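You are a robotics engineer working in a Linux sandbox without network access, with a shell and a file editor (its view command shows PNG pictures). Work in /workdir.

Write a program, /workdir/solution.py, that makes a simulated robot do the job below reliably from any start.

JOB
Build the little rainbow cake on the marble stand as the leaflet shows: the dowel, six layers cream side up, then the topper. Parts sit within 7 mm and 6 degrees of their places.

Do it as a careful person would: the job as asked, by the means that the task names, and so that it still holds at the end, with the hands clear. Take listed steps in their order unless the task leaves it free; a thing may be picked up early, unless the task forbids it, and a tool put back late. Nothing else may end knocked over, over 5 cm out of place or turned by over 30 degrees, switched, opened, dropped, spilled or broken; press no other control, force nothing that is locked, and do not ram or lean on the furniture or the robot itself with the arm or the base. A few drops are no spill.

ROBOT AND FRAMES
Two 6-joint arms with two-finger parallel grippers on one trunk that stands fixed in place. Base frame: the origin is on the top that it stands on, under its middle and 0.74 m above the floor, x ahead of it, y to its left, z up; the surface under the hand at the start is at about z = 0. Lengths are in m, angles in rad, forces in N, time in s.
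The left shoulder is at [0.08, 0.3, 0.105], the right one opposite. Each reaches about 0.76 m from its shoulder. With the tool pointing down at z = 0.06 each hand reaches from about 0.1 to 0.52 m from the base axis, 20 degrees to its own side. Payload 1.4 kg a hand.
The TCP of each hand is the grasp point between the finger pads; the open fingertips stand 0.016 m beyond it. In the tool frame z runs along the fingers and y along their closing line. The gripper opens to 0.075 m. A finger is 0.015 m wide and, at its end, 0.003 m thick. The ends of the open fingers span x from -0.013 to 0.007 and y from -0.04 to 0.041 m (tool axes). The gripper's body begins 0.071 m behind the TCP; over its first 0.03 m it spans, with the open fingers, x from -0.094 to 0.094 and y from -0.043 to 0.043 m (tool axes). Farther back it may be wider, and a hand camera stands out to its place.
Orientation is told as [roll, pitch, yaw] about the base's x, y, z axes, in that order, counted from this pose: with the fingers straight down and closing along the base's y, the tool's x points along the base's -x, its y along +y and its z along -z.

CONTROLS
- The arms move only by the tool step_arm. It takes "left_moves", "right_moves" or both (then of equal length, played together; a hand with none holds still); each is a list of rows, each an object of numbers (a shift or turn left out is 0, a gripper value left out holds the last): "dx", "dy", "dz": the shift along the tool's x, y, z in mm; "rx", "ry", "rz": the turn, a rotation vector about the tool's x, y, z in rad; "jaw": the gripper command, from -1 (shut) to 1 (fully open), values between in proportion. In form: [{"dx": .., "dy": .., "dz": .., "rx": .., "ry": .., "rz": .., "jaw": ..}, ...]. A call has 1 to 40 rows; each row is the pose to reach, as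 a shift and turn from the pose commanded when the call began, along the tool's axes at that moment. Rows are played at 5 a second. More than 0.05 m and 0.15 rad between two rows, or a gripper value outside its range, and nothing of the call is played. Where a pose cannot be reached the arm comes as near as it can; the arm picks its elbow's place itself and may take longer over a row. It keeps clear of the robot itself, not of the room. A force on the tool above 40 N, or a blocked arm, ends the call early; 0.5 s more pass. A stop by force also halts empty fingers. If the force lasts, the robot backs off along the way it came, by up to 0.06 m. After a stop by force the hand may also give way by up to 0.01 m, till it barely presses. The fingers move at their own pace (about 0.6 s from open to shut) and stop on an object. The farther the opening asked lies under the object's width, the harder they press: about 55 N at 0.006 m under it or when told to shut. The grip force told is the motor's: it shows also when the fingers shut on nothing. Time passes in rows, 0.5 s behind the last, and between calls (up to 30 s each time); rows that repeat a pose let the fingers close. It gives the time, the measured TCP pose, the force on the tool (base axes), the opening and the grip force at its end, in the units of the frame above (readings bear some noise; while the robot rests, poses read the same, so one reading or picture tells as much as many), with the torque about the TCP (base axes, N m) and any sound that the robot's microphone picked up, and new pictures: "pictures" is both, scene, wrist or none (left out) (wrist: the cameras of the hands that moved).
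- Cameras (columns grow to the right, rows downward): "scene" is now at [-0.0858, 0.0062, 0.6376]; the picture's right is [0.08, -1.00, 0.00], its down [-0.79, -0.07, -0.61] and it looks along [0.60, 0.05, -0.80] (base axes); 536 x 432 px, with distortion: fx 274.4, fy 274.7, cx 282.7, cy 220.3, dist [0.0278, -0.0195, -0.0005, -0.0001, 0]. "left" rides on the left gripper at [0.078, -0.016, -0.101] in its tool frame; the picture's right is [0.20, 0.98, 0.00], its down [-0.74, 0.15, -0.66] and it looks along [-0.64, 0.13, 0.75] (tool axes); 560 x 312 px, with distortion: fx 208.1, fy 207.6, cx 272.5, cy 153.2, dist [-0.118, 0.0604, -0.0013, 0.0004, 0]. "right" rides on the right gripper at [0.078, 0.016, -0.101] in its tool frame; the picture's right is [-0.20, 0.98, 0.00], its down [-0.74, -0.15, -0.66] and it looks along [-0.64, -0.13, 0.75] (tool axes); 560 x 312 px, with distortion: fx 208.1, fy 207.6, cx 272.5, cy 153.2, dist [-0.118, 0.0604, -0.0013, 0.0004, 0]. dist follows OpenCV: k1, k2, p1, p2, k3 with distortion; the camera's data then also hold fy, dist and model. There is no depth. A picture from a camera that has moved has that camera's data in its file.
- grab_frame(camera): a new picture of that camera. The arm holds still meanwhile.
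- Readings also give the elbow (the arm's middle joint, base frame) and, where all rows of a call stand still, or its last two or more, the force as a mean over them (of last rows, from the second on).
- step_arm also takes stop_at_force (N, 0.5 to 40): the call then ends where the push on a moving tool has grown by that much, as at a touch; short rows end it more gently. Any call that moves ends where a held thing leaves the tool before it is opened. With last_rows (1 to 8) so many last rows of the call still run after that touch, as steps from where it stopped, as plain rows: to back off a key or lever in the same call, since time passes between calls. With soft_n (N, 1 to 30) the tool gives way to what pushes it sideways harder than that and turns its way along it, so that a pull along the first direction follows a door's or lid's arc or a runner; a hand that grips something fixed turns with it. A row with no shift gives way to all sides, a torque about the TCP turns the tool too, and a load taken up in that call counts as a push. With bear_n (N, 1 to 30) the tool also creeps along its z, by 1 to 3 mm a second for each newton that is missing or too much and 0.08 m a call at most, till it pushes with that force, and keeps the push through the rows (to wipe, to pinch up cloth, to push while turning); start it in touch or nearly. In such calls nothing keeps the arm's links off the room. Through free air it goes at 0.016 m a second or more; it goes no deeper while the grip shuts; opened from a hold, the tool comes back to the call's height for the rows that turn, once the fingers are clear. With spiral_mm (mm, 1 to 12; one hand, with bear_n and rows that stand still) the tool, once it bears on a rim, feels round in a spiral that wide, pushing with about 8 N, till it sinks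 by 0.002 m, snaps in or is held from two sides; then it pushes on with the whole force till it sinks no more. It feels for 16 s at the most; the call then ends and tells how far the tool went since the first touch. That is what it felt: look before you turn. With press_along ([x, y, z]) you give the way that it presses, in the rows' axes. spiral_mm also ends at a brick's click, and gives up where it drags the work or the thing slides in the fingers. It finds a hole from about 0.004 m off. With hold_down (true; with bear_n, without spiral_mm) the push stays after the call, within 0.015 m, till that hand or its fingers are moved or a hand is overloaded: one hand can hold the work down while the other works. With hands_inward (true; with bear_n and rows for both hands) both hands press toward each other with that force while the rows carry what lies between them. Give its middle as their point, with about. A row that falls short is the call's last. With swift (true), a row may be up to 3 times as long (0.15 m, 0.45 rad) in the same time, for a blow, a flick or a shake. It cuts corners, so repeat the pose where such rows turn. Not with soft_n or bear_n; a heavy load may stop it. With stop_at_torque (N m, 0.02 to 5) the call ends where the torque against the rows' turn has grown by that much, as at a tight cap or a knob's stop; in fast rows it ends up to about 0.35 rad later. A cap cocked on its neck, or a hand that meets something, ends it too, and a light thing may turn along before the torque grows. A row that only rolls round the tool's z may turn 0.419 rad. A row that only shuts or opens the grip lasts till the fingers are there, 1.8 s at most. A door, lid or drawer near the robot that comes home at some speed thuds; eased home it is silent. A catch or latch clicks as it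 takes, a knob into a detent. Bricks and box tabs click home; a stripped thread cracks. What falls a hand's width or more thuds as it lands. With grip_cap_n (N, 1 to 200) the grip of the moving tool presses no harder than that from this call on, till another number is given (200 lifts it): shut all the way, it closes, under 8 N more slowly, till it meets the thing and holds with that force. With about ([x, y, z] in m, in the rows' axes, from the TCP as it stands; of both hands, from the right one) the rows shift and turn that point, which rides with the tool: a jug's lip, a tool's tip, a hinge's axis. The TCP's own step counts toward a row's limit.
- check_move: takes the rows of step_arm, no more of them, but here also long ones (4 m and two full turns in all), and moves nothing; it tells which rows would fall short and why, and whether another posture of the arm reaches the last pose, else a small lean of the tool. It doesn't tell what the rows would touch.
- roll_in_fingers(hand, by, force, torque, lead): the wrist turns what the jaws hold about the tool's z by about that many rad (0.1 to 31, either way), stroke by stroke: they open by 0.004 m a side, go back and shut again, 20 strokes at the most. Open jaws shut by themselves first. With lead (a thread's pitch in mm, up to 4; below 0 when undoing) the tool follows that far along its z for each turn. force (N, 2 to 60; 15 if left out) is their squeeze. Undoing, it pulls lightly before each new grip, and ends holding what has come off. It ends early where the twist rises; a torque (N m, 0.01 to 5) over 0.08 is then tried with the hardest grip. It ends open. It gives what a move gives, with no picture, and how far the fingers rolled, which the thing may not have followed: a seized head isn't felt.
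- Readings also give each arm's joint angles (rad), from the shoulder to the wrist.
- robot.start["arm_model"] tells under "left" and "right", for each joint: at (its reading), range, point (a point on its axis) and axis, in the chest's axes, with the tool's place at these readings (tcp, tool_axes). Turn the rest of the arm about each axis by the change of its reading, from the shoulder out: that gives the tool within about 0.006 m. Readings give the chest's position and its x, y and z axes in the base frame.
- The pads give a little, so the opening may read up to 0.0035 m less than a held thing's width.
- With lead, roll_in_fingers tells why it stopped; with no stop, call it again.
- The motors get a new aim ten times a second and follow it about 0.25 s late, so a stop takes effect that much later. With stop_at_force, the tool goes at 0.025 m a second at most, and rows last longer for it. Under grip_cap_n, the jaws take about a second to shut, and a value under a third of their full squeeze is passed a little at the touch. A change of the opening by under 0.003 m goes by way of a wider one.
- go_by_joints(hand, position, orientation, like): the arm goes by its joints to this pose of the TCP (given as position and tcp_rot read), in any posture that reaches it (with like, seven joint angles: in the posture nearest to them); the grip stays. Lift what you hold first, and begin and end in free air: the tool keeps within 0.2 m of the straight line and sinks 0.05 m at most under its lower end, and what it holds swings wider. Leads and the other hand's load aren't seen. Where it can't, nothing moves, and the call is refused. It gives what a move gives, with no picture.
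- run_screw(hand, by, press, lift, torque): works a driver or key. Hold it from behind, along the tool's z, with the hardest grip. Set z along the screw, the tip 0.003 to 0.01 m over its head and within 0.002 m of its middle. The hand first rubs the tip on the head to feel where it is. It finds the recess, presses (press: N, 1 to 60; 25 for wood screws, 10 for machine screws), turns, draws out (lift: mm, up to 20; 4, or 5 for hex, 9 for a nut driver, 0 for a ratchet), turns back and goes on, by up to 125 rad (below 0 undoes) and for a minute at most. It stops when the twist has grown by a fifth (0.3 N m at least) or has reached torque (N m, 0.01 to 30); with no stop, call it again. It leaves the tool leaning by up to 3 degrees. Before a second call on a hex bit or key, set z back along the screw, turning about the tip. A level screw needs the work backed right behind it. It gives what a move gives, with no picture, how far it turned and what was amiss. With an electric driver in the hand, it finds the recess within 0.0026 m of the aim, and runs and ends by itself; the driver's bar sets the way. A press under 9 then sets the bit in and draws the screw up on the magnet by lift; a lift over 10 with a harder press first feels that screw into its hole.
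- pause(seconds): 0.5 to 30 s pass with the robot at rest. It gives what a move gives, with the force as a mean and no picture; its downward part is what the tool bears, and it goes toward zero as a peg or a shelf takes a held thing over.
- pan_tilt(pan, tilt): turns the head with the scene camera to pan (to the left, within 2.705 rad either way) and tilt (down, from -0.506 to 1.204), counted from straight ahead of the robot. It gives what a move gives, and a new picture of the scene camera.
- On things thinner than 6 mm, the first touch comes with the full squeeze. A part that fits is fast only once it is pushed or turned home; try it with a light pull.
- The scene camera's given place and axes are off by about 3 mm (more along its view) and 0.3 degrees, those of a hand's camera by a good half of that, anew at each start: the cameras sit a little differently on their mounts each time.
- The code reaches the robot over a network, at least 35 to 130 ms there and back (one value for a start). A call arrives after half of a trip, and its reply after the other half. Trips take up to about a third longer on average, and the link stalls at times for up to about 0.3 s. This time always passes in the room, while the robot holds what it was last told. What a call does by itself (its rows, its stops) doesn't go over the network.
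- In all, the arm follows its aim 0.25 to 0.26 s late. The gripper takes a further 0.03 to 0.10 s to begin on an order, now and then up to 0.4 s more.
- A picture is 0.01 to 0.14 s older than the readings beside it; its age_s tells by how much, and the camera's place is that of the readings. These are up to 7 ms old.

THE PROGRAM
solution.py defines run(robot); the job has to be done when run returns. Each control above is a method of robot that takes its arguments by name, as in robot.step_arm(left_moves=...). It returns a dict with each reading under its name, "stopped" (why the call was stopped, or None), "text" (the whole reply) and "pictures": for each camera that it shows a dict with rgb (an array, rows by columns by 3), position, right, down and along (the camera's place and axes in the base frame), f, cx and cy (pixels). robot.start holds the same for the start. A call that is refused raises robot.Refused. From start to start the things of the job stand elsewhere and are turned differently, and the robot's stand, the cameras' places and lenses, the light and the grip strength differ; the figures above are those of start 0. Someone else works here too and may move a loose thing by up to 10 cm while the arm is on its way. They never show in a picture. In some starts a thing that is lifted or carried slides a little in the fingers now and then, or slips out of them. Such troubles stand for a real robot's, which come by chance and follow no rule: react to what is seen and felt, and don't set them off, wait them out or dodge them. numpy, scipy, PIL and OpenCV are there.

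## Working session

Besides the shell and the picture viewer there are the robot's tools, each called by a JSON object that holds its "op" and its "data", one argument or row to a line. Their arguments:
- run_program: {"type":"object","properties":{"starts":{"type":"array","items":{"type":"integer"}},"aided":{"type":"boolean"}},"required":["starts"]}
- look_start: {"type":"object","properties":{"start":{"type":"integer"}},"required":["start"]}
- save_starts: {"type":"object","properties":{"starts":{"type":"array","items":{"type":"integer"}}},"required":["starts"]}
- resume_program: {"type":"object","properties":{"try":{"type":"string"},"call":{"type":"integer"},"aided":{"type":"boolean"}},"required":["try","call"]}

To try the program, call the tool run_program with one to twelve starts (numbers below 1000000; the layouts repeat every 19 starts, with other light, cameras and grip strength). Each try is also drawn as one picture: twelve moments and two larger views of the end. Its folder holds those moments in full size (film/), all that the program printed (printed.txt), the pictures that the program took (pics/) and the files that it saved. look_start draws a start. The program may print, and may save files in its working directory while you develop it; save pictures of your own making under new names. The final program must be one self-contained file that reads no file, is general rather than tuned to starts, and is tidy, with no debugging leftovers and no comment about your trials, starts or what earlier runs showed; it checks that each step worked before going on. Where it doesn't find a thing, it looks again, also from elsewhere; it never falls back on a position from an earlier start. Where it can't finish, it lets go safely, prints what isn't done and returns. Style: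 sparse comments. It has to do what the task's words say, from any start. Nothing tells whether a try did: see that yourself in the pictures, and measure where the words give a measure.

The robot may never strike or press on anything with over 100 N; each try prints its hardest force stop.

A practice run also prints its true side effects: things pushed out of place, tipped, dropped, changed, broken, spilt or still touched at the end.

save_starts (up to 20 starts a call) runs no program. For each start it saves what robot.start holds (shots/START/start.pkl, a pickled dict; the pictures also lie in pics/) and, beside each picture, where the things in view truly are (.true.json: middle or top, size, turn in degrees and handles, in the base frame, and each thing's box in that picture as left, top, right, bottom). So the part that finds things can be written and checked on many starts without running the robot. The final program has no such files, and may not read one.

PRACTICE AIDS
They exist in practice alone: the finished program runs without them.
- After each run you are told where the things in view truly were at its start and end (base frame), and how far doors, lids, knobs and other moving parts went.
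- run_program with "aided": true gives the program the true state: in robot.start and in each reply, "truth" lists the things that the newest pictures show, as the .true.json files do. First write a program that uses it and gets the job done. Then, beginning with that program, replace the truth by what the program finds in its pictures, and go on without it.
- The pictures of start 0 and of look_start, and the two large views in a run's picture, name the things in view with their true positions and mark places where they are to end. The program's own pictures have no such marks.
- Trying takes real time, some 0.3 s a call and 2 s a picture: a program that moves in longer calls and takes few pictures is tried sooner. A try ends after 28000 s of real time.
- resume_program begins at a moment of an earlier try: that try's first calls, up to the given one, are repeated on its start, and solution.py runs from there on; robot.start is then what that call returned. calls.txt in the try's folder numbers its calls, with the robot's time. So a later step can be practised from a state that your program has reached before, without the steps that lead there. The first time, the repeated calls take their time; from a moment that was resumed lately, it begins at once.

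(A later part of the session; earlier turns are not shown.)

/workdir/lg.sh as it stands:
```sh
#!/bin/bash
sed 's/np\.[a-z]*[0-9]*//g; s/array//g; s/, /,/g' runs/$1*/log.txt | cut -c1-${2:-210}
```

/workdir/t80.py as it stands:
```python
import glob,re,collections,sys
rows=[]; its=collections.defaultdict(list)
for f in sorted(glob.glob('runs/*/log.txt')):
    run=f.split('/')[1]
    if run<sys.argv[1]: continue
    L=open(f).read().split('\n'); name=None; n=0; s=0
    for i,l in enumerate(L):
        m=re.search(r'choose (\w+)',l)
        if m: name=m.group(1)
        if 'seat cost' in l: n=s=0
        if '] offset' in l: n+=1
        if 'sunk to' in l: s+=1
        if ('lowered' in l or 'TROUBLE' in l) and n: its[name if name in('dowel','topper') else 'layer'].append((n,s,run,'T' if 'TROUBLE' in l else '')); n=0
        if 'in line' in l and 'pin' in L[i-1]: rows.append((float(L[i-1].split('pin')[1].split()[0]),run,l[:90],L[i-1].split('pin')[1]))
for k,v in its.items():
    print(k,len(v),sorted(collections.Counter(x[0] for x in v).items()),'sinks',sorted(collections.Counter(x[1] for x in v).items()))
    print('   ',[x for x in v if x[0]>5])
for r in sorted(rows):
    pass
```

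{"op": "run_program", "data": {
  "starts": [122,123,124,125,126,127,128,129,130,131,132,133],
  "aided": true
}}

```text
start 122: the program ran to its end; ended at 480 s after 243 calls; force stops 0; side effects: none; picture: runs/035_start122/film.png
truly, at the start (base frame, m): marble cake stand middle [0.395, -0.053, 0.025], turned 173.0 degrees; cake dowel middle [0.451, -0.205, 0.074], turned -89.0 degrees; purple sponge layer middle [0.364, 0.126, 0.017], turned 31.0 degrees; blue sponge layer middle [0.613, -0.24, 0.008], turned -142.0 degrees; green sponge layer middle [0.418, 0.262, 0.017], turned -83.0 degrees; yellow sponge layer middle [0.443, -0.354, 0.016], turned 54.0 degrees; orange sponge layer middle [0.212, 0.173, 0.017], turned 153.0 degrees; red sponge layer middle [0.182, -0.033, 0.016], turned 171.0 degrees; rainbow topper middle [0.313, -0.211, 0.039], turned -53.0 degrees; pink sponge layer middle [0.352, -0.306, 0.016], turned -89.0 degrees; dowel rest middle [0.451, -0.235, 0.023], turned -89.0 degrees; brown sponge layer middle [0.257, -0.308, 0.016], turned -89.0 degrees; tea towel middle [0.285, 0.447, 0.021], its own corners [[0.403, 0.466, 0.001], [0.276, 0.52, 0.001], [0.217, 0.379, 0.001], [0.244, 0.337, 0.0]], 22% lying open; rainbow cake leaflet middle [0.624, 0.236, 0.133], turned -90.0 degrees; grey backdrop board middle [0.338, -0.036, 0.004], turned -89.0 degrees
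truly, at the end (base frame, m): marble cake stand middle [0.395, -0.053, 0.025], turned 173.0 degrees; cake dowel middle [0.396, -0.053, 0.078], turned -66.0 degrees; purple sponge layer middle [0.395, -0.052, 0.05], turned 9.0 degrees; blue sponge layer middle [0.394, -0.053, 0.066], turned -152.0 degrees; green sponge layer middle [0.395, -0.053, 0.082], turned -140.0 degrees; yellow sponge layer middle [0.396, -0.053, 0.098], turned 85.0 degrees; orange sponge layer middle [0.396, -0.052, 0.114], turned 115.0 degrees; red sponge layer middle [0.396, -0.052, 0.13], turned -163.0 degrees; rainbow topper middle [0.396, -0.053, 0.148], turned -56.0 degrees; tea towel middle [0.284, 0.446, 0.021], its own corners [[0.403, 0.466, 0.001], [0.276, 0.52, 0.001], [0.216, 0.379, 0.001], [0.244, 0.337, 0.0]], 22% lying open; brown sponge layer middle [0.257, -0.308, 0.016], turned -89.0 degrees; pink sponge layer middle [0.352, -0.306, 0.016], turned -89.0 degrees; dowel rest middle [0.451, -0.235, 0.023], turned -89.0 degrees; rainbow cake leaflet middle [0.624, 0.236, 0.133], turned -90.0 degrees; grey backdrop board middle [0.338, -0.036, 0.004], turned -89.0 degrees
topper: the right hand does not see it in the fingers
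topper: the right hand does not see it in the fingers
The cake is built.

start 123: the program ran to its end; ended at 421 s after 210 calls; force stops 0; side effects: none; picture: runs/035_start123/film.png
truly, at the start (base frame, m): marble cake stand middle [0.284, -0.048, 0.025], turned 15.0 degrees; cake dowel middle [0.442, -0.243, 0.074], turned -90.0 degrees; purple sponge layer middle [0.24, 0.23, 0.016], turned -178.0 degrees; blue sponge layer middle [0.156, -0.229, 0.013], turned -161.0 degrees; green sponge layer middle [0.354, 0.23, 0.016], turned 51.0 degrees; yellow sponge layer middle [0.328, -0.242, 0.016], turned 116.0 degrees; orange sponge layer middle [0.222, 0.128, 0.016], turned 158.0 degrees; red sponge layer middle [0.462, -0.031, 0.016], turned -97.0 degrees; rainbow topper middle [0.54, -0.098, 0.023], turned -58.0 degrees; dowel rest middle [0.442, -0.272, 0.023], turned -91.0 degrees; pink sponge layer middle [0.341, -0.341, 0.016], turned -91.0 degrees; brown sponge layer middle [0.246, -0.341, 0.016], turned -91.0 degrees; tea towel middle [0.286, 0.447, 0.022], its own corners [[0.403, 0.466, 0.001], [0.276, 0.52, 0.001], [0.218, 0.379, 0.001], [0.245, 0.336, 0.001]], 22% lying open; rainbow cake leaflet middle [0.634, 0.254, 0.133], turned -90.0 degrees; grey backdrop board middle [0.333, -0.071, 0.004], turned -91.0 degrees
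truly, at the end (base frame, m): marble cake stand middle [0.284, -0.048, 0.025], turned 15.0 degrees; purple sponge layer middle [0.284, -0.048, 0.05], turned 94.0 degrees; blue sponge layer middle [0.284, -0.048, 0.066], turned 143.0 degrees; green sponge layer middle [0.284, -0.048, 0.082], turned -8.0 degrees; yellow sponge layer middle [0.284, -0.048, 0.098], turned 155.0 degrees; orange sponge layer middle [0.285, -0.048, 0.114], turned -172.0 degrees; red sponge layer middle [0.286, -0.048, 0.13], turned -107.0 degrees; rainbow topper middle [0.286, -0.048, 0.147], turned -61.0 degrees; tea towel middle [0.286, 0.447, 0.022], its own corners [[0.403, 0.466, 0.001], [0.276, 0.52, 0.001], [0.218, 0.379, 0.001], [0.245, 0.336, 0.001]], 22% lying open; brown sponge layer middle [0.246, -0.341, 0.016], turned -91.0 degrees; pink sponge layer middle [0.341, -0.341, 0.016], turned -91.0 degrees; dowel rest middle [0.443, -0.274, 0.023], turned -91.0 degrees; grey backdrop board middle [0.333, -0.071, 0.004], turned -91.0 degrees; rainbow cake leaflet middle [0.634, 0.254, 0.133], turned -90.0 degrees
The cake is built.

start 124: the program ran to its end; ended at 404 s after 206 calls; force stops 0; side effects: none; picture: runs/035_start124/film.png
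truly, at the start (base frame, m): marble cake stand middle [0.187, -0.119, 0.025], turned -1.0 degrees; cake dowel middle [0.451, -0.15, 0.074], turned -90.0 degrees; purple sponge layer middle [0.225, 0.287, 0.017], turned -164.0 degrees; blue sponge layer middle [0.323, -0.126, 0.016], turned 89.0 degrees; green sponge layer middle [0.444, 0.172, 0.017], turned -32.0 degrees; yellow sponge layer middle [0.466, 0.004, 0.016], turned 91.0 degrees; orange sponge layer middle [0.206, 0.071, 0.016], turned -71.0 degrees; red sponge layer middle [0.351, 0.034, 0.016], turned 103.0 degrees; rainbow topper middle [0.516, -0.129, 0.023], turned -151.0 degrees; pink sponge layer middle [0.351, -0.25, 0.016], turned -90.0 degrees; dowel rest middle [0.451, -0.18, 0.023], turned -90.0 degrees; brown sponge layer middle [0.256, -0.25, 0.016], turned -90.0 degrees; rainbow cake leaflet middle [0.628, 0.247, 0.133], turned -89.0 degrees; tea towel middle [0.285, 0.497, 0.021], its own corners [[0.403, 0.516, 0.001], [0.276, 0.57, 0.001], [0.217, 0.429, 0.001], [0.245, 0.386, 0.0]], 22% lying open; grey backdrop board middle [0.341, 0.02, 0.004], turned -90.0 degrees
truly, at the end (base frame, m): marble cake stand middle [0.187, -0.119, 0.025], turned -1.0 degrees; purple sponge layer middle [0.187, -0.118, 0.05], turned 68.0 degrees; blue sponge layer middle [0.188, -0.119, 0.066], turned 115.0 degrees; green sponge layer middle [0.187, -0.118, 0.082], turned -86.0 degrees; yellow sponge layer middle [0.187, -0.117, 0.098], turned 55.0 degrees; orange sponge layer middle [0.187, -0.117, 0.114], turned -67.0 degrees; red sponge layer middle [0.187, -0.117, 0.13], turned 70.0 degrees; rainbow topper middle [0.187, -0.116, 0.147], turned -125.0 degrees; tea towel middle [0.285,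 0.497, 0.021], its own corners [[0.403, 0.516, 0.001], [0.276, 0.57, 0.001], [0.217, 0.429, 0.001], [0.245, 0.386, 0.0]], 22% lying open; brown sponge layer middle [0.256, -0.25, 0.016], turned -90.0 degrees; pink sponge layer middle [0.351, -0.25, 0.016], turned -90.0 degrees; dowel rest middle [0.451, -0.18, 0.023], turned -90.0 degrees; rainbow cake leaflet middle [0.628, 0.247, 0.133], turned -89.0 degrees; grey backdrop board middle [0.341, 0.02, 0.004], turned -90.0 degrees
The cake is built.

start 125: the program ran to its end; ended at 500 s after 223 calls; force stops 0; side effects: none; picture: runs/035_start125/film.png
truly, at the start (base frame, m): marble cake stand middle [0.237, -0.067, 0.025], turned 117.0 degrees; cake dowel middle [0.4, -0.215, 0.074], turned -90.0 degrees; purple sponge layer middle [0.218, 0.237, 0.016], turned 23.0 degrees; blue sponge layer middle [0.501, -0.09, 0.008], turned -104.0 degrees; green sponge layer middle [0.351, 0.211, 0.016], turned -48.0 degrees; yellow sponge layer middle [0.409, 0.025, 0.016], turned -121.0 degrees; orange sponge layer middle [0.354, 0.117, 0.016], turned -159.0 degrees; red sponge layer middle [0.188, 0.107, 0.016], turned 131.0 degrees; rainbow topper middle [0.495, -0.288, 0.02], turned -39.0 degrees; dowel rest middle [0.4, -0.245, 0.023], turned -90.0 degrees; pink sponge layer middle [0.3, -0.315, 0.016], turned -90.0 degrees; rainbow cake leaflet middle [0.575, 0.217, 0.133], turned -92.0 degrees; brown sponge layer middle [0.205, -0.315, 0.016], turned -90.0 degrees; tea towel middle [0.236, 0.447, 0.022], its own corners [[0.353, 0.466, 0.001], [0.226, 0.52, 0.001], [0.168, 0.379, 0.001], [0.195, 0.337, 0.001]], 22% lying open; grey backdrop board middle [0.289, -0.045, 0.004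], turned -90.0 degrees
truly, at the end (base frame, m): marble cake stand middle [0.237, -0.067, 0.025], turned 117.0 degrees; purple sponge layer middle [0.237, -0.067, 0.05], turned -86.0 degrees; blue sponge layer middle [0.237, -0.068, 0.066], turned -61.0 degrees; green sponge layer middle [0.238, -0.068, 0.082], turned -92.0 degrees; yellow sponge layer middle [0.238, -0.068, 0.098], turned -147.0 degrees; orange sponge layer middle [0.239, -0.068, 0.114], turned 165.0 degrees; red sponge layer middle [0.238, -0.068, 0.13], turned 147.0 degrees; rainbow topper middle [0.238, -0.067, 0.147], turned -76.0 degrees; tea towel middle [0.236, 0.447, 0.022], its own corners [[0.353, 0.466, 0.001], [0.226, 0.52, 0.001], [0.168, 0.379, 0.001], [0.195, 0.337, 0.001]], 22% lying open; pink sponge layer middle [0.3, -0.315, 0.016], turned -90.0 degrees; brown sponge layer middle [0.205, -0.315, 0.016], turned -90.0 degrees; dowel rest middle [0.4, -0.245, 0.023], turned -90.0 degrees; rainbow cake leaflet middle [0.575, 0.217, 0.133], turned -92.0 degrees; grey backdrop board middle [0.289, -0.045, 0.004], turned -90.0 degrees
The cake is built.

start 126: the program ran to its end; ended at 454 s after 215 calls; force stops 0; side effects: none; picture: runs/035_start126/film.png
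truly, at the start (base frame, m): marble cake stand middle [0.369, -0.033, 0.025], turned 170.0 degrees; cake dowel middle [0.401, -0.2, 0.074], turned -90.0 degrees; purple sponge layer middle [0.169, 0.108, 0.017], turned 4.0 degrees; blue sponge layer middle [0.278, -0.172, 0.016], turned 37.0 degrees; green sponge layer middle [0.415, 0.125, 0.017], turned 67.0 degrees; yellow sponge layer middle [0.144, -0.061, 0.016], turned 173.0 degrees; orange sponge layer middle [0.311, 0.233, 0.017], turned 67.0 degrees; red sponge layer middle [0.189, 0.202, 0.017], turned 84.0 degrees; rainbow topper middle [0.486, -0.2, 0.023], turned 34.0 degrees; dowel rest middle [0.401, -0.23, 0.023], turned -90.0 degrees; pink sponge layer middle [0.301, -0.3, 0.016], turned -90.0 degrees; rainbow cake leaflet middle [0.577, 0.233, 0.133], turned -92.0 degrees; brown sponge layer middle [0.206, -0.3, 0.016], turned -90.0 degrees; tea towel middle [0.235, 0.447, 0.021], its own corners [[0.353, 0.466, 0.001], [0.226, 0.52, 0.001], [0.168, 0.379, 0.001], [0.195, 0.336, 0.0]], 22% lying open; grey backdrop board middle [0.291, -0.03, 0.004], turned -90.0 degrees
truly, at the end (base frame, m): marble cake stand middle [0.369, -0.033, 0.025], turned 170.0 degrees; cake dowel middle [0.368, -0.032, 0.078], turned -70.0 degrees; purple sponge layer middle [0.369, -0.033, 0.05], turned -34.0 degrees; blue sponge layer middle [0.368, -0.033, 0.066], turned 49.0 degrees; green sponge layer middle [0.368, -0.033, 0.082], turned 49.0 degrees; yellow sponge layer middle [0.367, -0.032, 0.098], turned -133.0 degrees; orange sponge layer middle [0.367, -0.031, 0.114], turned 40.0 degrees; red sponge layer middle [0.367, -0.031, 0.13], turned 30.0 degrees; rainbow topper middle [0.368, -0.032,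 0.148], turned -156.0 degrees; tea towel middle [0.233, 0.446, 0.021], its own corners [[0.353, 0.466, 0.001], [0.226, 0.52, 0.001], [0.167, 0.379, 0.001], [0.195, 0.336, 0.0]], 22% lying open; pink sponge layer middle [0.301, -0.3, 0.016], turned -90.0 degrees; brown sponge layer middle [0.206, -0.3, 0.016], turned -90.0 degrees; dowel rest middle [0.401, -0.23, 0.023], turned -90.0 degrees; rainbow cake leaflet middle [0.577, 0.233, 0.133], turned -92.0 degrees; grey backdrop board middle [0.291, -0.03, 0.004], turned -90.0 degrees
The cake is built.

start 127: the program ran to its end; ended at 408 s after 207 calls; force stops 0; side effects: none; picture: runs/035_start127/film.png
truly, at the start (base frame, m): marble cake stand middle [0.351, -0.038, 0.025], turned -84.0 degrees; cake dowel middle [0.401, -0.2, 0.074], turned -90.0 degrees; purple sponge layer middle [0.192, 0.226, 0.017], turned 136.0 degrees; blue sponge layer middle [0.517, -0.209, 0.008], turned -87.0 degrees; green sponge layer middle [0.387, 0.142, 0.017], turned -2.0 degrees; yellow sponge layer middle [0.159, -0.202, 0.016], turned -132.0 degrees; orange sponge layer middle [0.183, -0.072, 0.016], turned 79.0 degrees; red sponge layer middle [0.228, 0.107, 0.017], turned 179.0 degrees; rainbow topper middle [0.313, -0.171, 0.039], turned 30.0 degrees; dowel rest middle [0.401, -0.23, 0.023], turned -90.0 degrees; pink sponge layer middle [0.301, -0.3, 0.016], turned -90.0 degrees; rainbow cake leaflet middle [0.573, 0.216, 0.133], turned -87.0 degrees; brown sponge layer middle [0.206, -0.3, 0.016], turned -90.0 degrees; tea towel middle [0.235, 0.447, 0.021], its own corners [[0.353, 0.466, 0.001], [0.226, 0.52, 0.001], [0.167, 0.379, 0.001], [0.195, 0.336, 0.0]], 22% lying open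; grey backdrop board middle [0.291, -0.03, 0.004], turned -90.0 degrees
truly, at the end (base frame, m): marble cake stand middle [0.351, -0.038, 0.025], turned -84.0 degrees; purple sponge layer middle [0.351, -0.038, 0.05], turned 104.0 degrees; blue sponge layer middle [0.35, -0.038, 0.066], turned -51.0 degrees; green sponge layer middle [0.349, -0.038, 0.082], turned -31.0 degrees; yellow sponge layer middle [0.349, -0.038, 0.098], turned -42.0 degrees; orange sponge layer middle [0.349, -0.038, 0.114], turned 94.0 degrees; red sponge layer middle [0.349, -0.037, 0.13], turned -155.0 degrees; rainbow topper middle [0.349, -0.037, 0.148], turned 51.0 degrees; tea towel middle [0.233, 0.446, 0.02], its own corners [[0.353, 0.466, 0.001], [0.226, 0.52, 0.001], [0.166, 0.379, 0.001], [0.195, 0.336, 0.0]], 22% lying open; pink sponge layer middle [0.301, -0.3, 0.016], turned -90.0 degrees; brown sponge layer middle [0.206, -0.3, 0.016], turned -90.0 degrees; dowel rest middle [0.401, -0.23, 0.023], turned -90.0 degrees; rainbow cake leaflet middle [0.573, 0.216, 0.133], turned -87.0 degrees; grey backdrop board middle [0.291, -0.03, 0.004], turned -90.0 degrees
The cake is built.

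start 128: the program ran to its end; ended at 372 s after 86 calls; force stops 0; side effects: cake board is still touched; picture: runs/035_start128/film.png
truly, at the start (base frame, m): marble cake stand middle [0.246, -0.05, 0.025], turned -27.0 degrees; cake dowel middle [0.441, -0.201, 0.074], turned -89.0 degrees; purple sponge layer middle [0.4, 0.24, 0.017], turned 124.0 degrees; blue sponge layer middle [0.455, -0.357, 0.016], turned -79.0 degrees; green sponge layer middle [0.436, 0.039, 0.016], turned 124.0 degrees; yellow sponge layer middle [0.149, -0.231, 0.013], turned 10.0 degrees; orange sponge layer middle [0.555, -0.04, 0.008], turned 21.0 degrees; red sponge layer middle [0.217, 0.157, 0.017], turned -107.0 degrees; rainbow topper middle [0.549, -0.213, 0.02], turned -76.0 degrees; pink sponge layer middle [0.342, -0.302, 0.016], turned -89.0 degrees; dowel rest middle [0.441, -0.231, 0.023], turned -89.0 degrees; brown sponge layer middle [0.247, -0.303, 0.016], turned -89.0 degrees; tea towel middle [0.285, 0.447, 0.021], its own corners [[0.403, 0.466, 0.001], [0.276, 0.52, 0.001], [0.218, 0.379, 0.001], [0.245, 0.336, 0.0]], 22% lying open; rainbow cake leaflet middle [0.618, 0.231, 0.133], turned -91.0 degrees; grey backdrop board middle [0.329, -0.032, 0.004], turned -89.0 degrees
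truly, at the end (base frame, m): marble cake stand middle [0.246, -0.05, 0.025], turned -27.0 degrees; cake dowel middle [0.441, -0.201, 0.074], turned -89.0 degrees; purple sponge layer middle [0.4, 0.24, 0.017], turned 124.0 degrees; blue sponge layer middle [0.455, -0.357, 0.016], turned -79.0 degrees; green sponge layer middle [0.436, 0.039, 0.016], turned 124.0 degrees; yellow sponge layer middle [0.149, -0.231, 0.013], turned 10.0 degrees; orange sponge layer middle [0.555, -0.04, 0.008], turned 21.0 degrees; red sponge layer middle [0.217, 0.157, 0.016], turned -107.0 degrees; rainbow topper middle [0.549, -0.213, 0.02], turned -76.0 degrees; grey backdrop board middle [0.329, -0.032, 0.004], turned -89.0 degrees; brown sponge layer middle [0.247, -0.303, 0.016], turned -89.0 degrees; pink sponge layer middle [0.342, -0.302, 0.016], turned -89.0 degrees; dowel rest middle [0.441, -0.231, 0.023], turned -89.0 degrees; tea towel middle [0.284, 0.447, 0.021], its own corners [[0.403, 0.466, 0.001], [0.276, 0.52, 0.001], [0.217, 0.379, 0.001], [0.245, 0.336, 0.0]], 22% lying open
dowel: it is not where it was
dowel: the fingers missed it
dowel: the fingers missed it
dowel: the fingers missed it
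dowel: the fingers missed it
.py", line 2149, in run
    Baker(robot).build()
    ~~~~~~~~~~~~~~~~~~^^
  File "solution.py", line 2126, in build
    while ready and self.placed < len(self.parts) and self.add(self.parts[self.placed]):
                                                      ~~~~~~~~^^^^^^^^^^^^^^^^^^^^^^^^^
  File "solution.py", line 2109, in add
    trouble_hook(self)
    ~~~~~~~~~~~~^^^^^^
  File "solution.py", line 2211, in trouble_hook
    if _TROUBLES[0] >= _MAXT: raise RuntimeError('too many troubles')
                              ^^^^^^^^^^^^^^^^^^^^^^^^^^^^^^^^^^^^^^^
RuntimeError: too many troubles

start 129: the program ran to its end; ended at 401 s after 203 calls; force stops 0; side effects: none; picture: runs/035_start129/film.png
truly, at the start (base frame, m): marble cake stand middle [0.406, -0.059, 0.025], turned 102.0 degrees; cake dowel middle [0.451, -0.2, 0.074], turned -90.0 degrees; purple sponge layer middle [0.281, 0.23, 0.017], turned -40.0 degrees; blue sponge layer middle [0.176, -0.116, 0.015], turned -160.0 degrees; green sponge layer middle [0.416, 0.24, 0.017], turned -90.0 degrees; yellow sponge layer middle [0.195, 0.008, 0.016], turned 166.0 degrees; orange sponge layer middle [0.25, 0.09, 0.017], turned -176.0 degrees; red sponge layer middle [0.353, 0.136, 0.017], turned -78.0 degrees; rainbow topper middle [0.452, -0.313, 0.031], turned 68.0 degrees; pink sponge layer middle [0.351, -0.3, 0.016], turned -90.0 degrees; dowel rest middle [0.451, -0.23, 0.023], turned -90.0 degrees; brown sponge layer middle [0.256, -0.3, 0.016], turned -90.0 degrees; tea towel middle [0.285, 0.447, 0.021], its own corners [[0.403, 0.466, 0.001], [0.276, 0.52, 0.001], [0.218, 0.379, 0.001], [0.245, 0.336, 0.0]], 22% lying open; rainbow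 cake leaflet middle [0.627, 0.21, 0.133], turned -91.0 degrees; grey backdrop board middle [0.341, -0.03, 0.004], turned -90.0 degrees
truly, at the end (base frame, m): marble cake stand middle [0.406, -0.059, 0.025], turned 102.0 degrees; purple sponge layer middle [0.406, -0.058, 0.05], turned -106.0 degrees; blue sponge layer middle [0.405, -0.058, 0.066], turned -78.0 degrees; green sponge layer middle [0.405, -0.059, 0.082], turned -125.0 degrees; yellow sponge layer middle [0.404, -0.058, 0.098], turned -176.0 degrees; orange sponge layer middle [0.403, -0.058, 0.114], turned 179.0 degrees; red sponge layer middle [0.403, -0.058, 0.13], turned -95.0 degrees; rainbow topper middle [0.403, -0.058, 0.148], turned -149.0 degrees; tea towel middle [0.283, 0.446, 0.02], its own corners [[0.403, 0.466, 0.001], [0.276, 0.52, 0.001], [0.216, 0.379, 0.001], [0.245, 0.336, 0.0]], 22% lying open; brown sponge layer middle [0.256, -0.3, 0.016], turned -90.0 degrees; pink sponge layer middle [0.351, -0.3, 0.016], turned -90.0 degrees; dowel rest middle [0.451, -0.23, 0.023], turned -90.0 degrees; rainbow cake leaflet middle [0.627, 0.21, 0.133], turned -91.0 degrees; grey backdrop board middle [0.341, -0.03, 0.004], turned -90.0 degrees
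The cake is built.

start 130: the program ran to its end; ended at 433 s after 218 calls; force stops 0; side effects: none; picture: runs/035_start130/film.png
truly, at the start (base frame, m): marble cake stand middle [0.341, -0.13, 0.025], turned -90.0 degrees; cake dowel middle [0.451, -0.3, 0.074], turned -90.0 degrees; purple sponge layer middle [0.251, 0.179, 0.017], turned 12.0 degrees; blue sponge layer middle [0.339, -0.263, 0.016], turned -32.0 degrees; green sponge layer middle [0.362, 0.061, 0.017], turned -178.0 degrees; yellow sponge layer middle [0.192, -0.159, 0.016], turned -75.0 degrees; orange sponge layer middle [0.209, -0.014, 0.017], turned -21.0 degrees; red sponge layer middle [0.444, 0.045, 0.017], turned 38.0 degrees; rainbow topper middle [0.554, -0.164, 0.023], turned 70.0 degrees; dowel rest middle [0.451, -0.33, 0.023], turned -90.0 degrees; tea towel middle [0.285, 0.347, 0.021], its own corners [[0.403, 0.366, 0.001], [0.276, 0.42, 0.001], [0.218, 0.279, 0.001], [0.245, 0.236, 0.0]], 22% lying open; pink sponge layer middle [0.351, -0.4, 0.016], turned -90.0 degrees; brown sponge layer middle [0.256, -0.4, 0.016], turned -90.0 degrees; grey backdrop board middle [0.341, -0.13, 0.004], turned -90.0 degrees; rainbow cake leaflet middle [0.623, 0.158, 0.133], turned -90.0 degrees
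truly, at the end (base frame, m): marble cake stand middle [0.341, -0.13, 0.025], turned -90.0 degrees; purple sponge layer middle [0.341, -0.13, 0.05], turned -27.0 degrees; blue sponge layer middle [0.341, -0.13, 0.066], turned -52.0 degrees; green sponge layer middle [0.341, -0.13, 0.082], turned 152.0 degrees; yellow sponge layer middle [0.341, -0.13, 0.098], turned -68.0 degrees; orange sponge layer middle [0.341, -0.129, 0.114], turned -53.0 degrees; red sponge layer middle [0.34, -0.128, 0.13], turned 14.0 degrees; rainbow topper middle [0.341, -0.129, 0.148], turned 99.0 degrees; brown sponge layer middle [0.256, -0.4, 0.016], turned -90.0 degrees; pink sponge layer middle [0.351, -0.4, 0.016], turned -90.0 degrees; tea towel middle [0.284, 0.346, 0.021], its own corners [[0.403, 0.366, 0.001], [0.276, 0.42, 0.001], [0.217, 0.279, 0.001], [0.245, 0.236, 0.0]], 22% lying open; dowel rest middle [0.45, -0.33, 0.023], turned -90.0 degrees; grey backdrop board middle [0.341, -0.13, 0.004], turned -90.0 degrees; rainbow cake leaflet middle [0.623, 0.158, 0.133], turned -90.0 degrees
The cake is built.

start 131: the program ran to its end; ended at 444 s after 218 calls; force stops 0; side effects: none; picture: runs/035_start131/film.png
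truly, at the start (base frame, m): marble cake stand middle [0.361, -0.051, 0.025], turned 72.0 degrees; cake dowel middle [0.443, -0.214, 0.074], turned -90.0 degrees; purple sponge layer middle [0.168, -0.004, 0.015], turned 169.0 degrees; blue sponge layer middle [0.264, -0.222, 0.016], turned -62.0 degrees; green sponge layer middle [0.433, 0.213, 0.016], turned 33.0 degrees; yellow sponge layer middle [0.185, -0.123, 0.016], turned 117.0 degrees; orange sponge layer middle [0.236, 0.182, 0.016], turned -31.0 degrees; red sponge layer middle [0.333, 0.139, 0.016], turned -130.0 degrees; rainbow topper middle [0.496, -0.132, 0.027], turned 100.0 degrees; dowel rest middle [0.443, -0.244, 0.023], turned -90.0 degrees; pink sponge layer middle [0.343, -0.315, 0.016], turned -90.0 degrees; brown sponge layer middle [0.248, -0.315, 0.016], turned -90.0 degrees; rainbow cake leaflet middle [0.611, 0.264, 0.133], turned -90.0 degrees; tea towel middle [0.286, 0.447, 0.022], its own corners [[0.403, 0.466, 0.001], [0.276, 0.52, 0.001], [0.218, 0.379, 0.001], [0.244, 0.337, 0.001]], 22% lying open; grey backdrop board middle [0.332, -0.045, 0.004], turned -90.0 degrees
truly, at the end (base frame, m): marble cake stand middle [0.361, -0.051, 0.025], turned 72.0 degrees; purple sponge layer middle [0.36, -0.05, 0.05], turned -166.0 degrees; blue sponge layer middle [0.36, -0.051, 0.066], turned -68.0 degrees; green sponge layer middle [0.359, -0.051, 0.082], turned -2.0 degrees; yellow sponge layer middle [0.358, -0.051, 0.098], turned 147.0 degrees; orange sponge layer middle [0.358, -0.051, 0.114], turned -67.0 degrees; red sponge layer middle [0.357, -0.051, 0.13], turned -153.0 degrees; rainbow topper middle [0.357, -0.05, 0.147], turned 52.0 degrees; tea towel middle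 [0.286, 0.447, 0.022], its own corners [[0.403, 0.466, 0.001], [0.276, 0.52, 0.001], [0.218, 0.379, 0.001], [0.244, 0.337, 0.001]], 22% lying open; brown sponge layer middle [0.248, -0.315, 0.016], turned -90.0 degrees; pink sponge layer middle [0.343, -0.315, 0.016], turned -90.0 degrees; dowel rest middle [0.443, -0.244, 0.023], turned -90.0 degrees; rainbow cake leaflet middle [0.611, 0.264, 0.133], turned -90.0 degrees; grey backdrop board middle [0.332, -0.045, 0.004], turned -90.0 degrees
purple: the fingers do not get round it
The cake is built.

start 132: the program ran to its end; ended at 371 s after 193 calls; force stops 0; side effects: none; picture: runs/035_start132/film.png
truly, at the start (base frame, m): marble cake stand middle [0.353, -0.023, 0.025], turned 158.0 degrees; cake dowel middle [0.451, -0.2, 0.074], turned -90.0 degrees; purple sponge layer middle [0.319, 0.27, 0.017], turned -54.0 degrees; blue sponge layer middle [0.159, -0.079, 0.013], turned 174.0 degrees; green sponge layer middle [0.411, 0.276, 0.017], turned -103.0 degrees; yellow sponge layer middle [0.328, -0.202, 0.016], turned 177.0 degrees; orange sponge layer middle [0.363, 0.161, 0.017], turned -52.0 degrees; red sponge layer middle [0.469, 0.151, 0.017], turned -153.0 degrees; rainbow topper middle [0.198, -0.207, 0.039], turned 23.0 degrees; pink sponge layer middle [0.351, -0.3, 0.016], turned -90.0 degrees; dowel rest middle [0.451, -0.23, 0.023], turned -90.0 degrees; brown sponge layer middle [0.256, -0.3, 0.016], turned -90.0 degrees; tea towel middle [0.285, 0.447, 0.021], its own corners [[0.403, 0.466, 0.001], [0.276, 0.52, 0.001], [0.218, 0.379, 0.001], [0.245, 0.336, 0.0]], 22% lying open; rainbow cake leaflet middle [0.619, 0.204, 0.133], turned -90.0 degrees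; grey backdrop board middle [0.341, -0.03, 0.004], turned -90.0 degrees
truly, at the end (base frame, m): marble cake stand middle [0.353, -0.023, 0.025], turned 158.0 degrees; cake dowel middle [0.353, -0.024, 0.078], turned -72.0 degrees; purple sponge layer middle [0.353, -0.023, 0.05], turned -138.0 degrees; blue sponge layer middle [0.353, -0.023, 0.066], turned -124.0 degrees; green sponge layer middle [0.353, -0.024, 0.082], turned -161.0 degrees; yellow sponge layer middle [0.353, -0.024, 0.098], turned 168.0 degrees; orange sponge layer middle [0.353, -0.024, 0.114], turned -79.0 degrees; red sponge layer middle [0.354, -0.024, 0.13], turned 176.0 degrees; rainbow topper middle [0.354, -0.025, 0.148], turned 65.0 degrees; tea towel middle [0.283, 0.446, 0.021], its own corners [[0.403, 0.466, 0.001], [0.276, 0.52, 0.001], [0.217, 0.379, 0.001], [0.245, 0.336, 0.0]], 22% lying open; brown sponge layer middle [0.256, -0.3, 0.016], turned -90.0 degrees; pink sponge layer middle [0.351, -0.3, 0.016], turned -90.0 degrees; dowel rest middle [0.451, -0.23, 0.023], turned -90.0 degrees; rainbow cake leaflet middle [0.619, 0.204, 0.133], turned -90.0 degrees; grey backdrop board middle [0.341, -0.03, 0.004], turned -90.0 degrees
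The cake is built.

start 133: the program ran to its end; ended at 535 s after 257 calls; force stops 0; side effects: none; picture: runs/035_start133/film.png
truly, at the start (base frame, m): marble cake stand middle [0.294, 0.041, 0.025], turned -100.0 degrees; cake dowel middle [0.446, -0.109, 0.074], turned -91.0 degrees; purple sponge layer middle [0.266, 0.219, 0.017], turned 156.0 degrees; blue sponge layer middle [0.135, -0.118, 0.008], turned -152.0 degrees; green sponge layer middle [0.439, 0.355, 0.017], turned 75.0 degrees; yellow sponge layer middle [0.304, -0.122, 0.016], turned -165.0 degrees; orange sponge layer middle [0.251, 0.313, 0.017], turned 102.0 degrees; red sponge layer middle [0.401, 0.182, 0.016], turned -159.0 degrees; rainbow topper middle [0.521, 0.034, 0.023], turned 151.0 degrees; pink sponge layer middle [0.344, -0.207, 0.016], turned -91.0 degrees; dowel rest middle [0.445, -0.139, 0.023], turned -91.0 degrees; brown sponge layer middle [0.249, -0.206, 0.016], turned -91.0 degrees; rainbow cake leaflet middle [0.616, 0.31, 0.133], turned -90.0 degrees; grey backdrop board middle [0.338, 0.063, 0.004], turned -91.0 degrees; tea towel middle [0.285, 0.547, 0.021], its own corners [[0.403, 0.566, 0.001], [0.276, 0.62, 0.001], [0.217, 0.479, 0.001], [0.244, 0.436, 0.001]], 22% lying open
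truly, at the end (base frame, m): marble cake stand middle [0.294, 0.041, 0.025], turned -100.0 degrees; purple sponge layer middle [0.293, 0.041, 0.05], turned 164.0 degrees; blue sponge layer middle [0.294, 0.042, 0.066], turned 108.0 degrees; green sponge layer middle [0.294, 0.042, 0.082], turned 13.0 degrees; yellow sponge layer middle [0.294, 0.043, 0.098], turned -147.0 degrees; orange sponge layer middle [0.294, 0.043, 0.114], turned 19.0 degrees; red sponge layer middle [0.293, 0.043, 0.13], turned 176.0 degrees; rainbow topper middle [0.293, 0.042, 0.148], turned -124.0 degrees; tea towel middle [0.284, 0.546, 0.021], its own corners [[0.403, 0.566, 0.001], [0.276, 0.62, 0.001], [0.217, 0.479, 0.001], [0.244, 0.436, 0.0]], 22% lying open; brown sponge layer middle [0.249, -0.206, 0.016], turned -91.0 degrees; pink sponge layer middle [0.344, -0.207, 0.016], turned -91.0 degrees; rainbow cake leaflet middle [0.616, 0.31, 0.133], turned -90.0 degrees; dowel rest middle [0.446, -0.138, 0.023], turned -91.0 degrees; grey backdrop board middle [0.338, 0.063, 0.004], turned -91.0 degrees
topper: it will not go in
The cake is built.
```

```bash
cd /workdir; ./lg.sh 035_start128 200 | grep -v "new place" | head -50; python3 t80.py 035
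```

```text
[6 6s] stock ([327.5,-35.0,4.0],(0.69)) [581.2,230.0,134.5] ([240.0,-47.5,42.0],(0.92))
[6 6s] search dowel ([415.0,-190.0,14.0],[0.0,0.0,1000.0]) ('TRUE',[441,-201,74],0,-89.0)
[6 6s] topper guess ([509.4,-213.4,50.1],132)
[6 6s] search topper ([522.8,-217.9,37.1],[800.8,214.6,-559.2]) ('TRUE',[549,-213,20],123,-76.0)
[15 21s] choose dowel right 0.01 lean 0.58 width [38.0,10.0] q [0.2941 0.031  2.0071 0.521  1.5598 0.0382]
[17 32s] spot [-1.0,1.3,-0.8] None was [415.0,-190.0,14.0] ('TRUE',[441,-201,74],0,-89.0)
[17 32s] TROUBLE dowel it is not where it was ('TRUE',[441,-201,74],0,-89.0) 
[17 32s] CHECKPOINT
[22 42s] stock ([327.5,-35.0,4.0],(0.7)) [581.2,230.0,134.5] ([240.0,-47.5,42.0],(0.92))
[22 42s] search dowel ([162.2,-56.1,13.0],[173.6,984.8,0.0]) ('TRUE',[441,-201,74],0,-89.0)
[22 42s] viewpoint right 930 [0.0,0.19,0.72,0.5,0.18] room 38.5 cos 0.18
[24 49s] ends right -0.7 0.43 -0.02
[24 49s] choose dowel right 6.95 lean 1.52 width [28.0,10.0] q [ 1.2853  0.5833  1.4976  1.1056  1.5486 -0.2888]
[26 56s] spot [2.4,-0.3,-2.4] ([170.0,-57.9,13.0],[-20.1,999.8,0.0],(0.45)) was [168.1,-58.0,13.0] ('TRUE',[441,-201,74],0,-89.0)
[26 56s] choose dowel right 5.94 lean 1.52 width [28.0,10.0] q [ 1.2884  0.5761  1.4924  1.1056  1.55   -0.292 ]
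[28 67s] at grasp [170.0,-57.9,13.0] [-26.1,999.7,0.0] 0.4 off [0.1,2.3,4.0] lag [1.6,7.2,-3.5,-2.3,-2.3,3.5] ('TRUE',[441,-201,74],0,-89.0)
[30 72s] at grasp [170.6,-57.9,13.0] [-24.1,999.7,0.0] 0.43 off [-1.1,2.4,3.8] lag [2.9,8.8,-2.8,-5.0,-9.0,1.0] ('TRUE',[441,-201,74],0,-89.0)
[32 78s] at grasp [170.5,-57.9,13.0] [-26.1,999.7,0.0] 0.4 off [-1.2,2.4,4.0] lag [2.0,13.7,-3.8,-5.9,-8.2,3.5] ('TRUE',[441,-201,74],0,-89.0)
[33 80s] lowered [0.6,0.7,-0.4] beyond 5.0
[34 81s] opening 0.1 ('TRUE',[441,-201,74],0,-89.0)
[34 81s] TROUBLE dowel the fingers missed it ('TRUE',[441,-201,74],0,-89.0) 
[34 81s] CHECKPOINT
[40 92s] stock ([327.5,-35.0,4.0],(0.7)) [581.2,230.0,134.5] ([240.0,-50.0,42.0],(0.92))
[40 92s] search dowel ([162.2,-56.1,13.0],[173.6,984.8,0.0]) ('TRUE',[441,-201,74],0,-89.0)
[40 92s] viewpoint right 930 [0.0,0.19,0.72,0.5,0.18] room 38.5 cos 0.18
[42 100s] ends right -0.69 0.46 -0.02
[42 100s] choose dowel right 7.53 lean 1.52 width [28.0,10.0] q [ 1.2871  0.577   1.4909  1.1062  1.5498 -0.2886]
[44 125s] spot [-0.0,-0.1,-0.0] ([170.0,-57.8,13.0],[-19.5,999.8,0.0],(0.45)) was [169.8,-57.8,13.0] ('TRUE',[441,-201,74],0,-89.0)
[44 125s] choose dowel right 6.82 lean 1.52 width [28.0,10.0] q [ 1.2883  0.5765  1.4915  1.1056  1.5499 -0.2917]
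[46 152s] at grasp [170.0,-57.8,13.0] [-17.5,999.8,0.0] 0.39 off [-0.4,-0.6,3.7] lag [1.5,12.3,2.0,-11.4,1.9,2.6] ('TRUE',[441,-201,74],0,-89.0)
[48 158s] at grasp [170.4,-57.8,13.0] [-19.5,999.8,0.0] 0.4 off [-0.4,-0.6,3.8] lag [0.6,17.6,0.3,-9.7,1.3,2.4] ('TRUE',[441,-201,74],0,-89.0)
[50 163s] at grasp [170.1,-57.8,13.0] [-19.5,999.8,0.0] 0.41 off [-0.4,-0.4,3.8] lag [0.9,21.3,-0.4,-10.7,5.9,0.5] ('TRUE',[441,-201,74],0,-89.0)
[51 166s] lowered [-1.8,0.5,-0.0] beyond 5.0
[52 167s] opening 0.0 ('TRUE',[441,-201,74],0,-89.0)
[52 167s] TROUBLE dowel the fingers missed it ('TRUE',[441,-201,74],0,-89.0) 
[52 167s] CHECKPOINT
[58 178s] stock ([327.5,-35.0,4.0],(0.7)) [581.2,230.0,134.5] ([240.0,-50.0,42.0],(0.92))
[58 178s] search dowel ([162.2,-56.1,13.0],[173.6,984.8,0.0]) ('TRUE',[441,-201,74],0,-89.0)
[58 178s] viewpoint right 930 [0.4,0.19,0.6,0.5,0.3] room 35.2 cos -0.22
[60 186s] viewpoint left 980 [-0.2,0.19,0.6,0.5,0.3] room 40.9 cos 0.33
[62 190s] ends left 0.8 0.51 0.01
[62 190s] choose dowel left 12.57 lean 2.25 width [28.0,10.0] q [ 1.4848 -0.2492  2.6899 -0.1204  1.9302 -0.3114]
[65 229s] spot [-0.1,0.5,-1.3] ([163.6,65.4,13.0],[25.4,-999.7,0.0],(0.68)) was [165.7,63.2,13.0] ('TRUE',[441,-201,74],0,-89.0)
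[65 229s] choose dowel left 10.7 lean 2.15 width [28.0,10.0] q [ 1.1361 -0.1708  2.4447  0.2918  1.3645 -0.2624]
[67 261s] spot [0.1,0.5,0.4] ([165.7,65.1,13.0],[15.2,-999.9,0.0],(0.6)) was [163.6,65.4,13.0] ('TRUE',[441,-201,74],0,-89.0)
[67 261s] choose dowel left 9.92 lean 2.15 width [28.0,10.0] q [ 1.1297 -0.1721  2.4431  0.2877  1.3541 -0.2787]
[69 299s] at grasp [164.7,66.0,13.0] [8.9,-1000.0,0.0] 0.71 off [2.5,-3.1,1.1] lag [1.0,-0.1,2.1,-7.0,-2.9,-0.2] ('TRUE',[441,-201,74],0,-89.0)
[70 301s] lowered [0.3,0.2,0.2] beyond 5.0
[71 302s] opening 0.0 ('TRUE',[441,-201,74],0,-89.0)
[71 302s] TROUBLE dowel the fingers missed it ('TRUE',[441,-201,74],0,-89.0) 
dowel 11 [(2, 5), (3, 5), (5, 1)] sinks [(1, 11)]
    []
layer 66 [(1, 12), (2, 27), (3, 20), (4, 3), (5, 2), (6, 2)] sinks [(1, 66)]
    [(6, 1, '035_start130', ''), (6, 1, '035_start133', '')]
topper 14 [(2, 3), (3, 4), (4, 2), (5, 3), (6, 1), (9, 1)] sinks [(0, 2), (1, 10), (2, 1), (3, 1)]
    [(6, 1, '035_start124', ''), (9, 3, '035_start133', 'T')]
```

```bash
cd /workdir && cat pv.py; python3 pv.py 035_start128 6 17 22 26
```

```text
from dev import *
run=sys.argv[1]; R=load(run); ims=[]
for n in sys.argv[2:]:
    r=R[int(n)][2]; p=list(r['pictures'].values())[0]['rgb']; im=np.ascontiguousarray(p[::-1,::-1] if p.shape[1]==560 else p)
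    cv2.putText(im,n,(5,18),0,.6,(255,255,0),2); ims.append(im)
mont(ims,'v/a.png',2 if len(ims)<5 else 3,1.3 if len(ims)<5 else 0.95)
```

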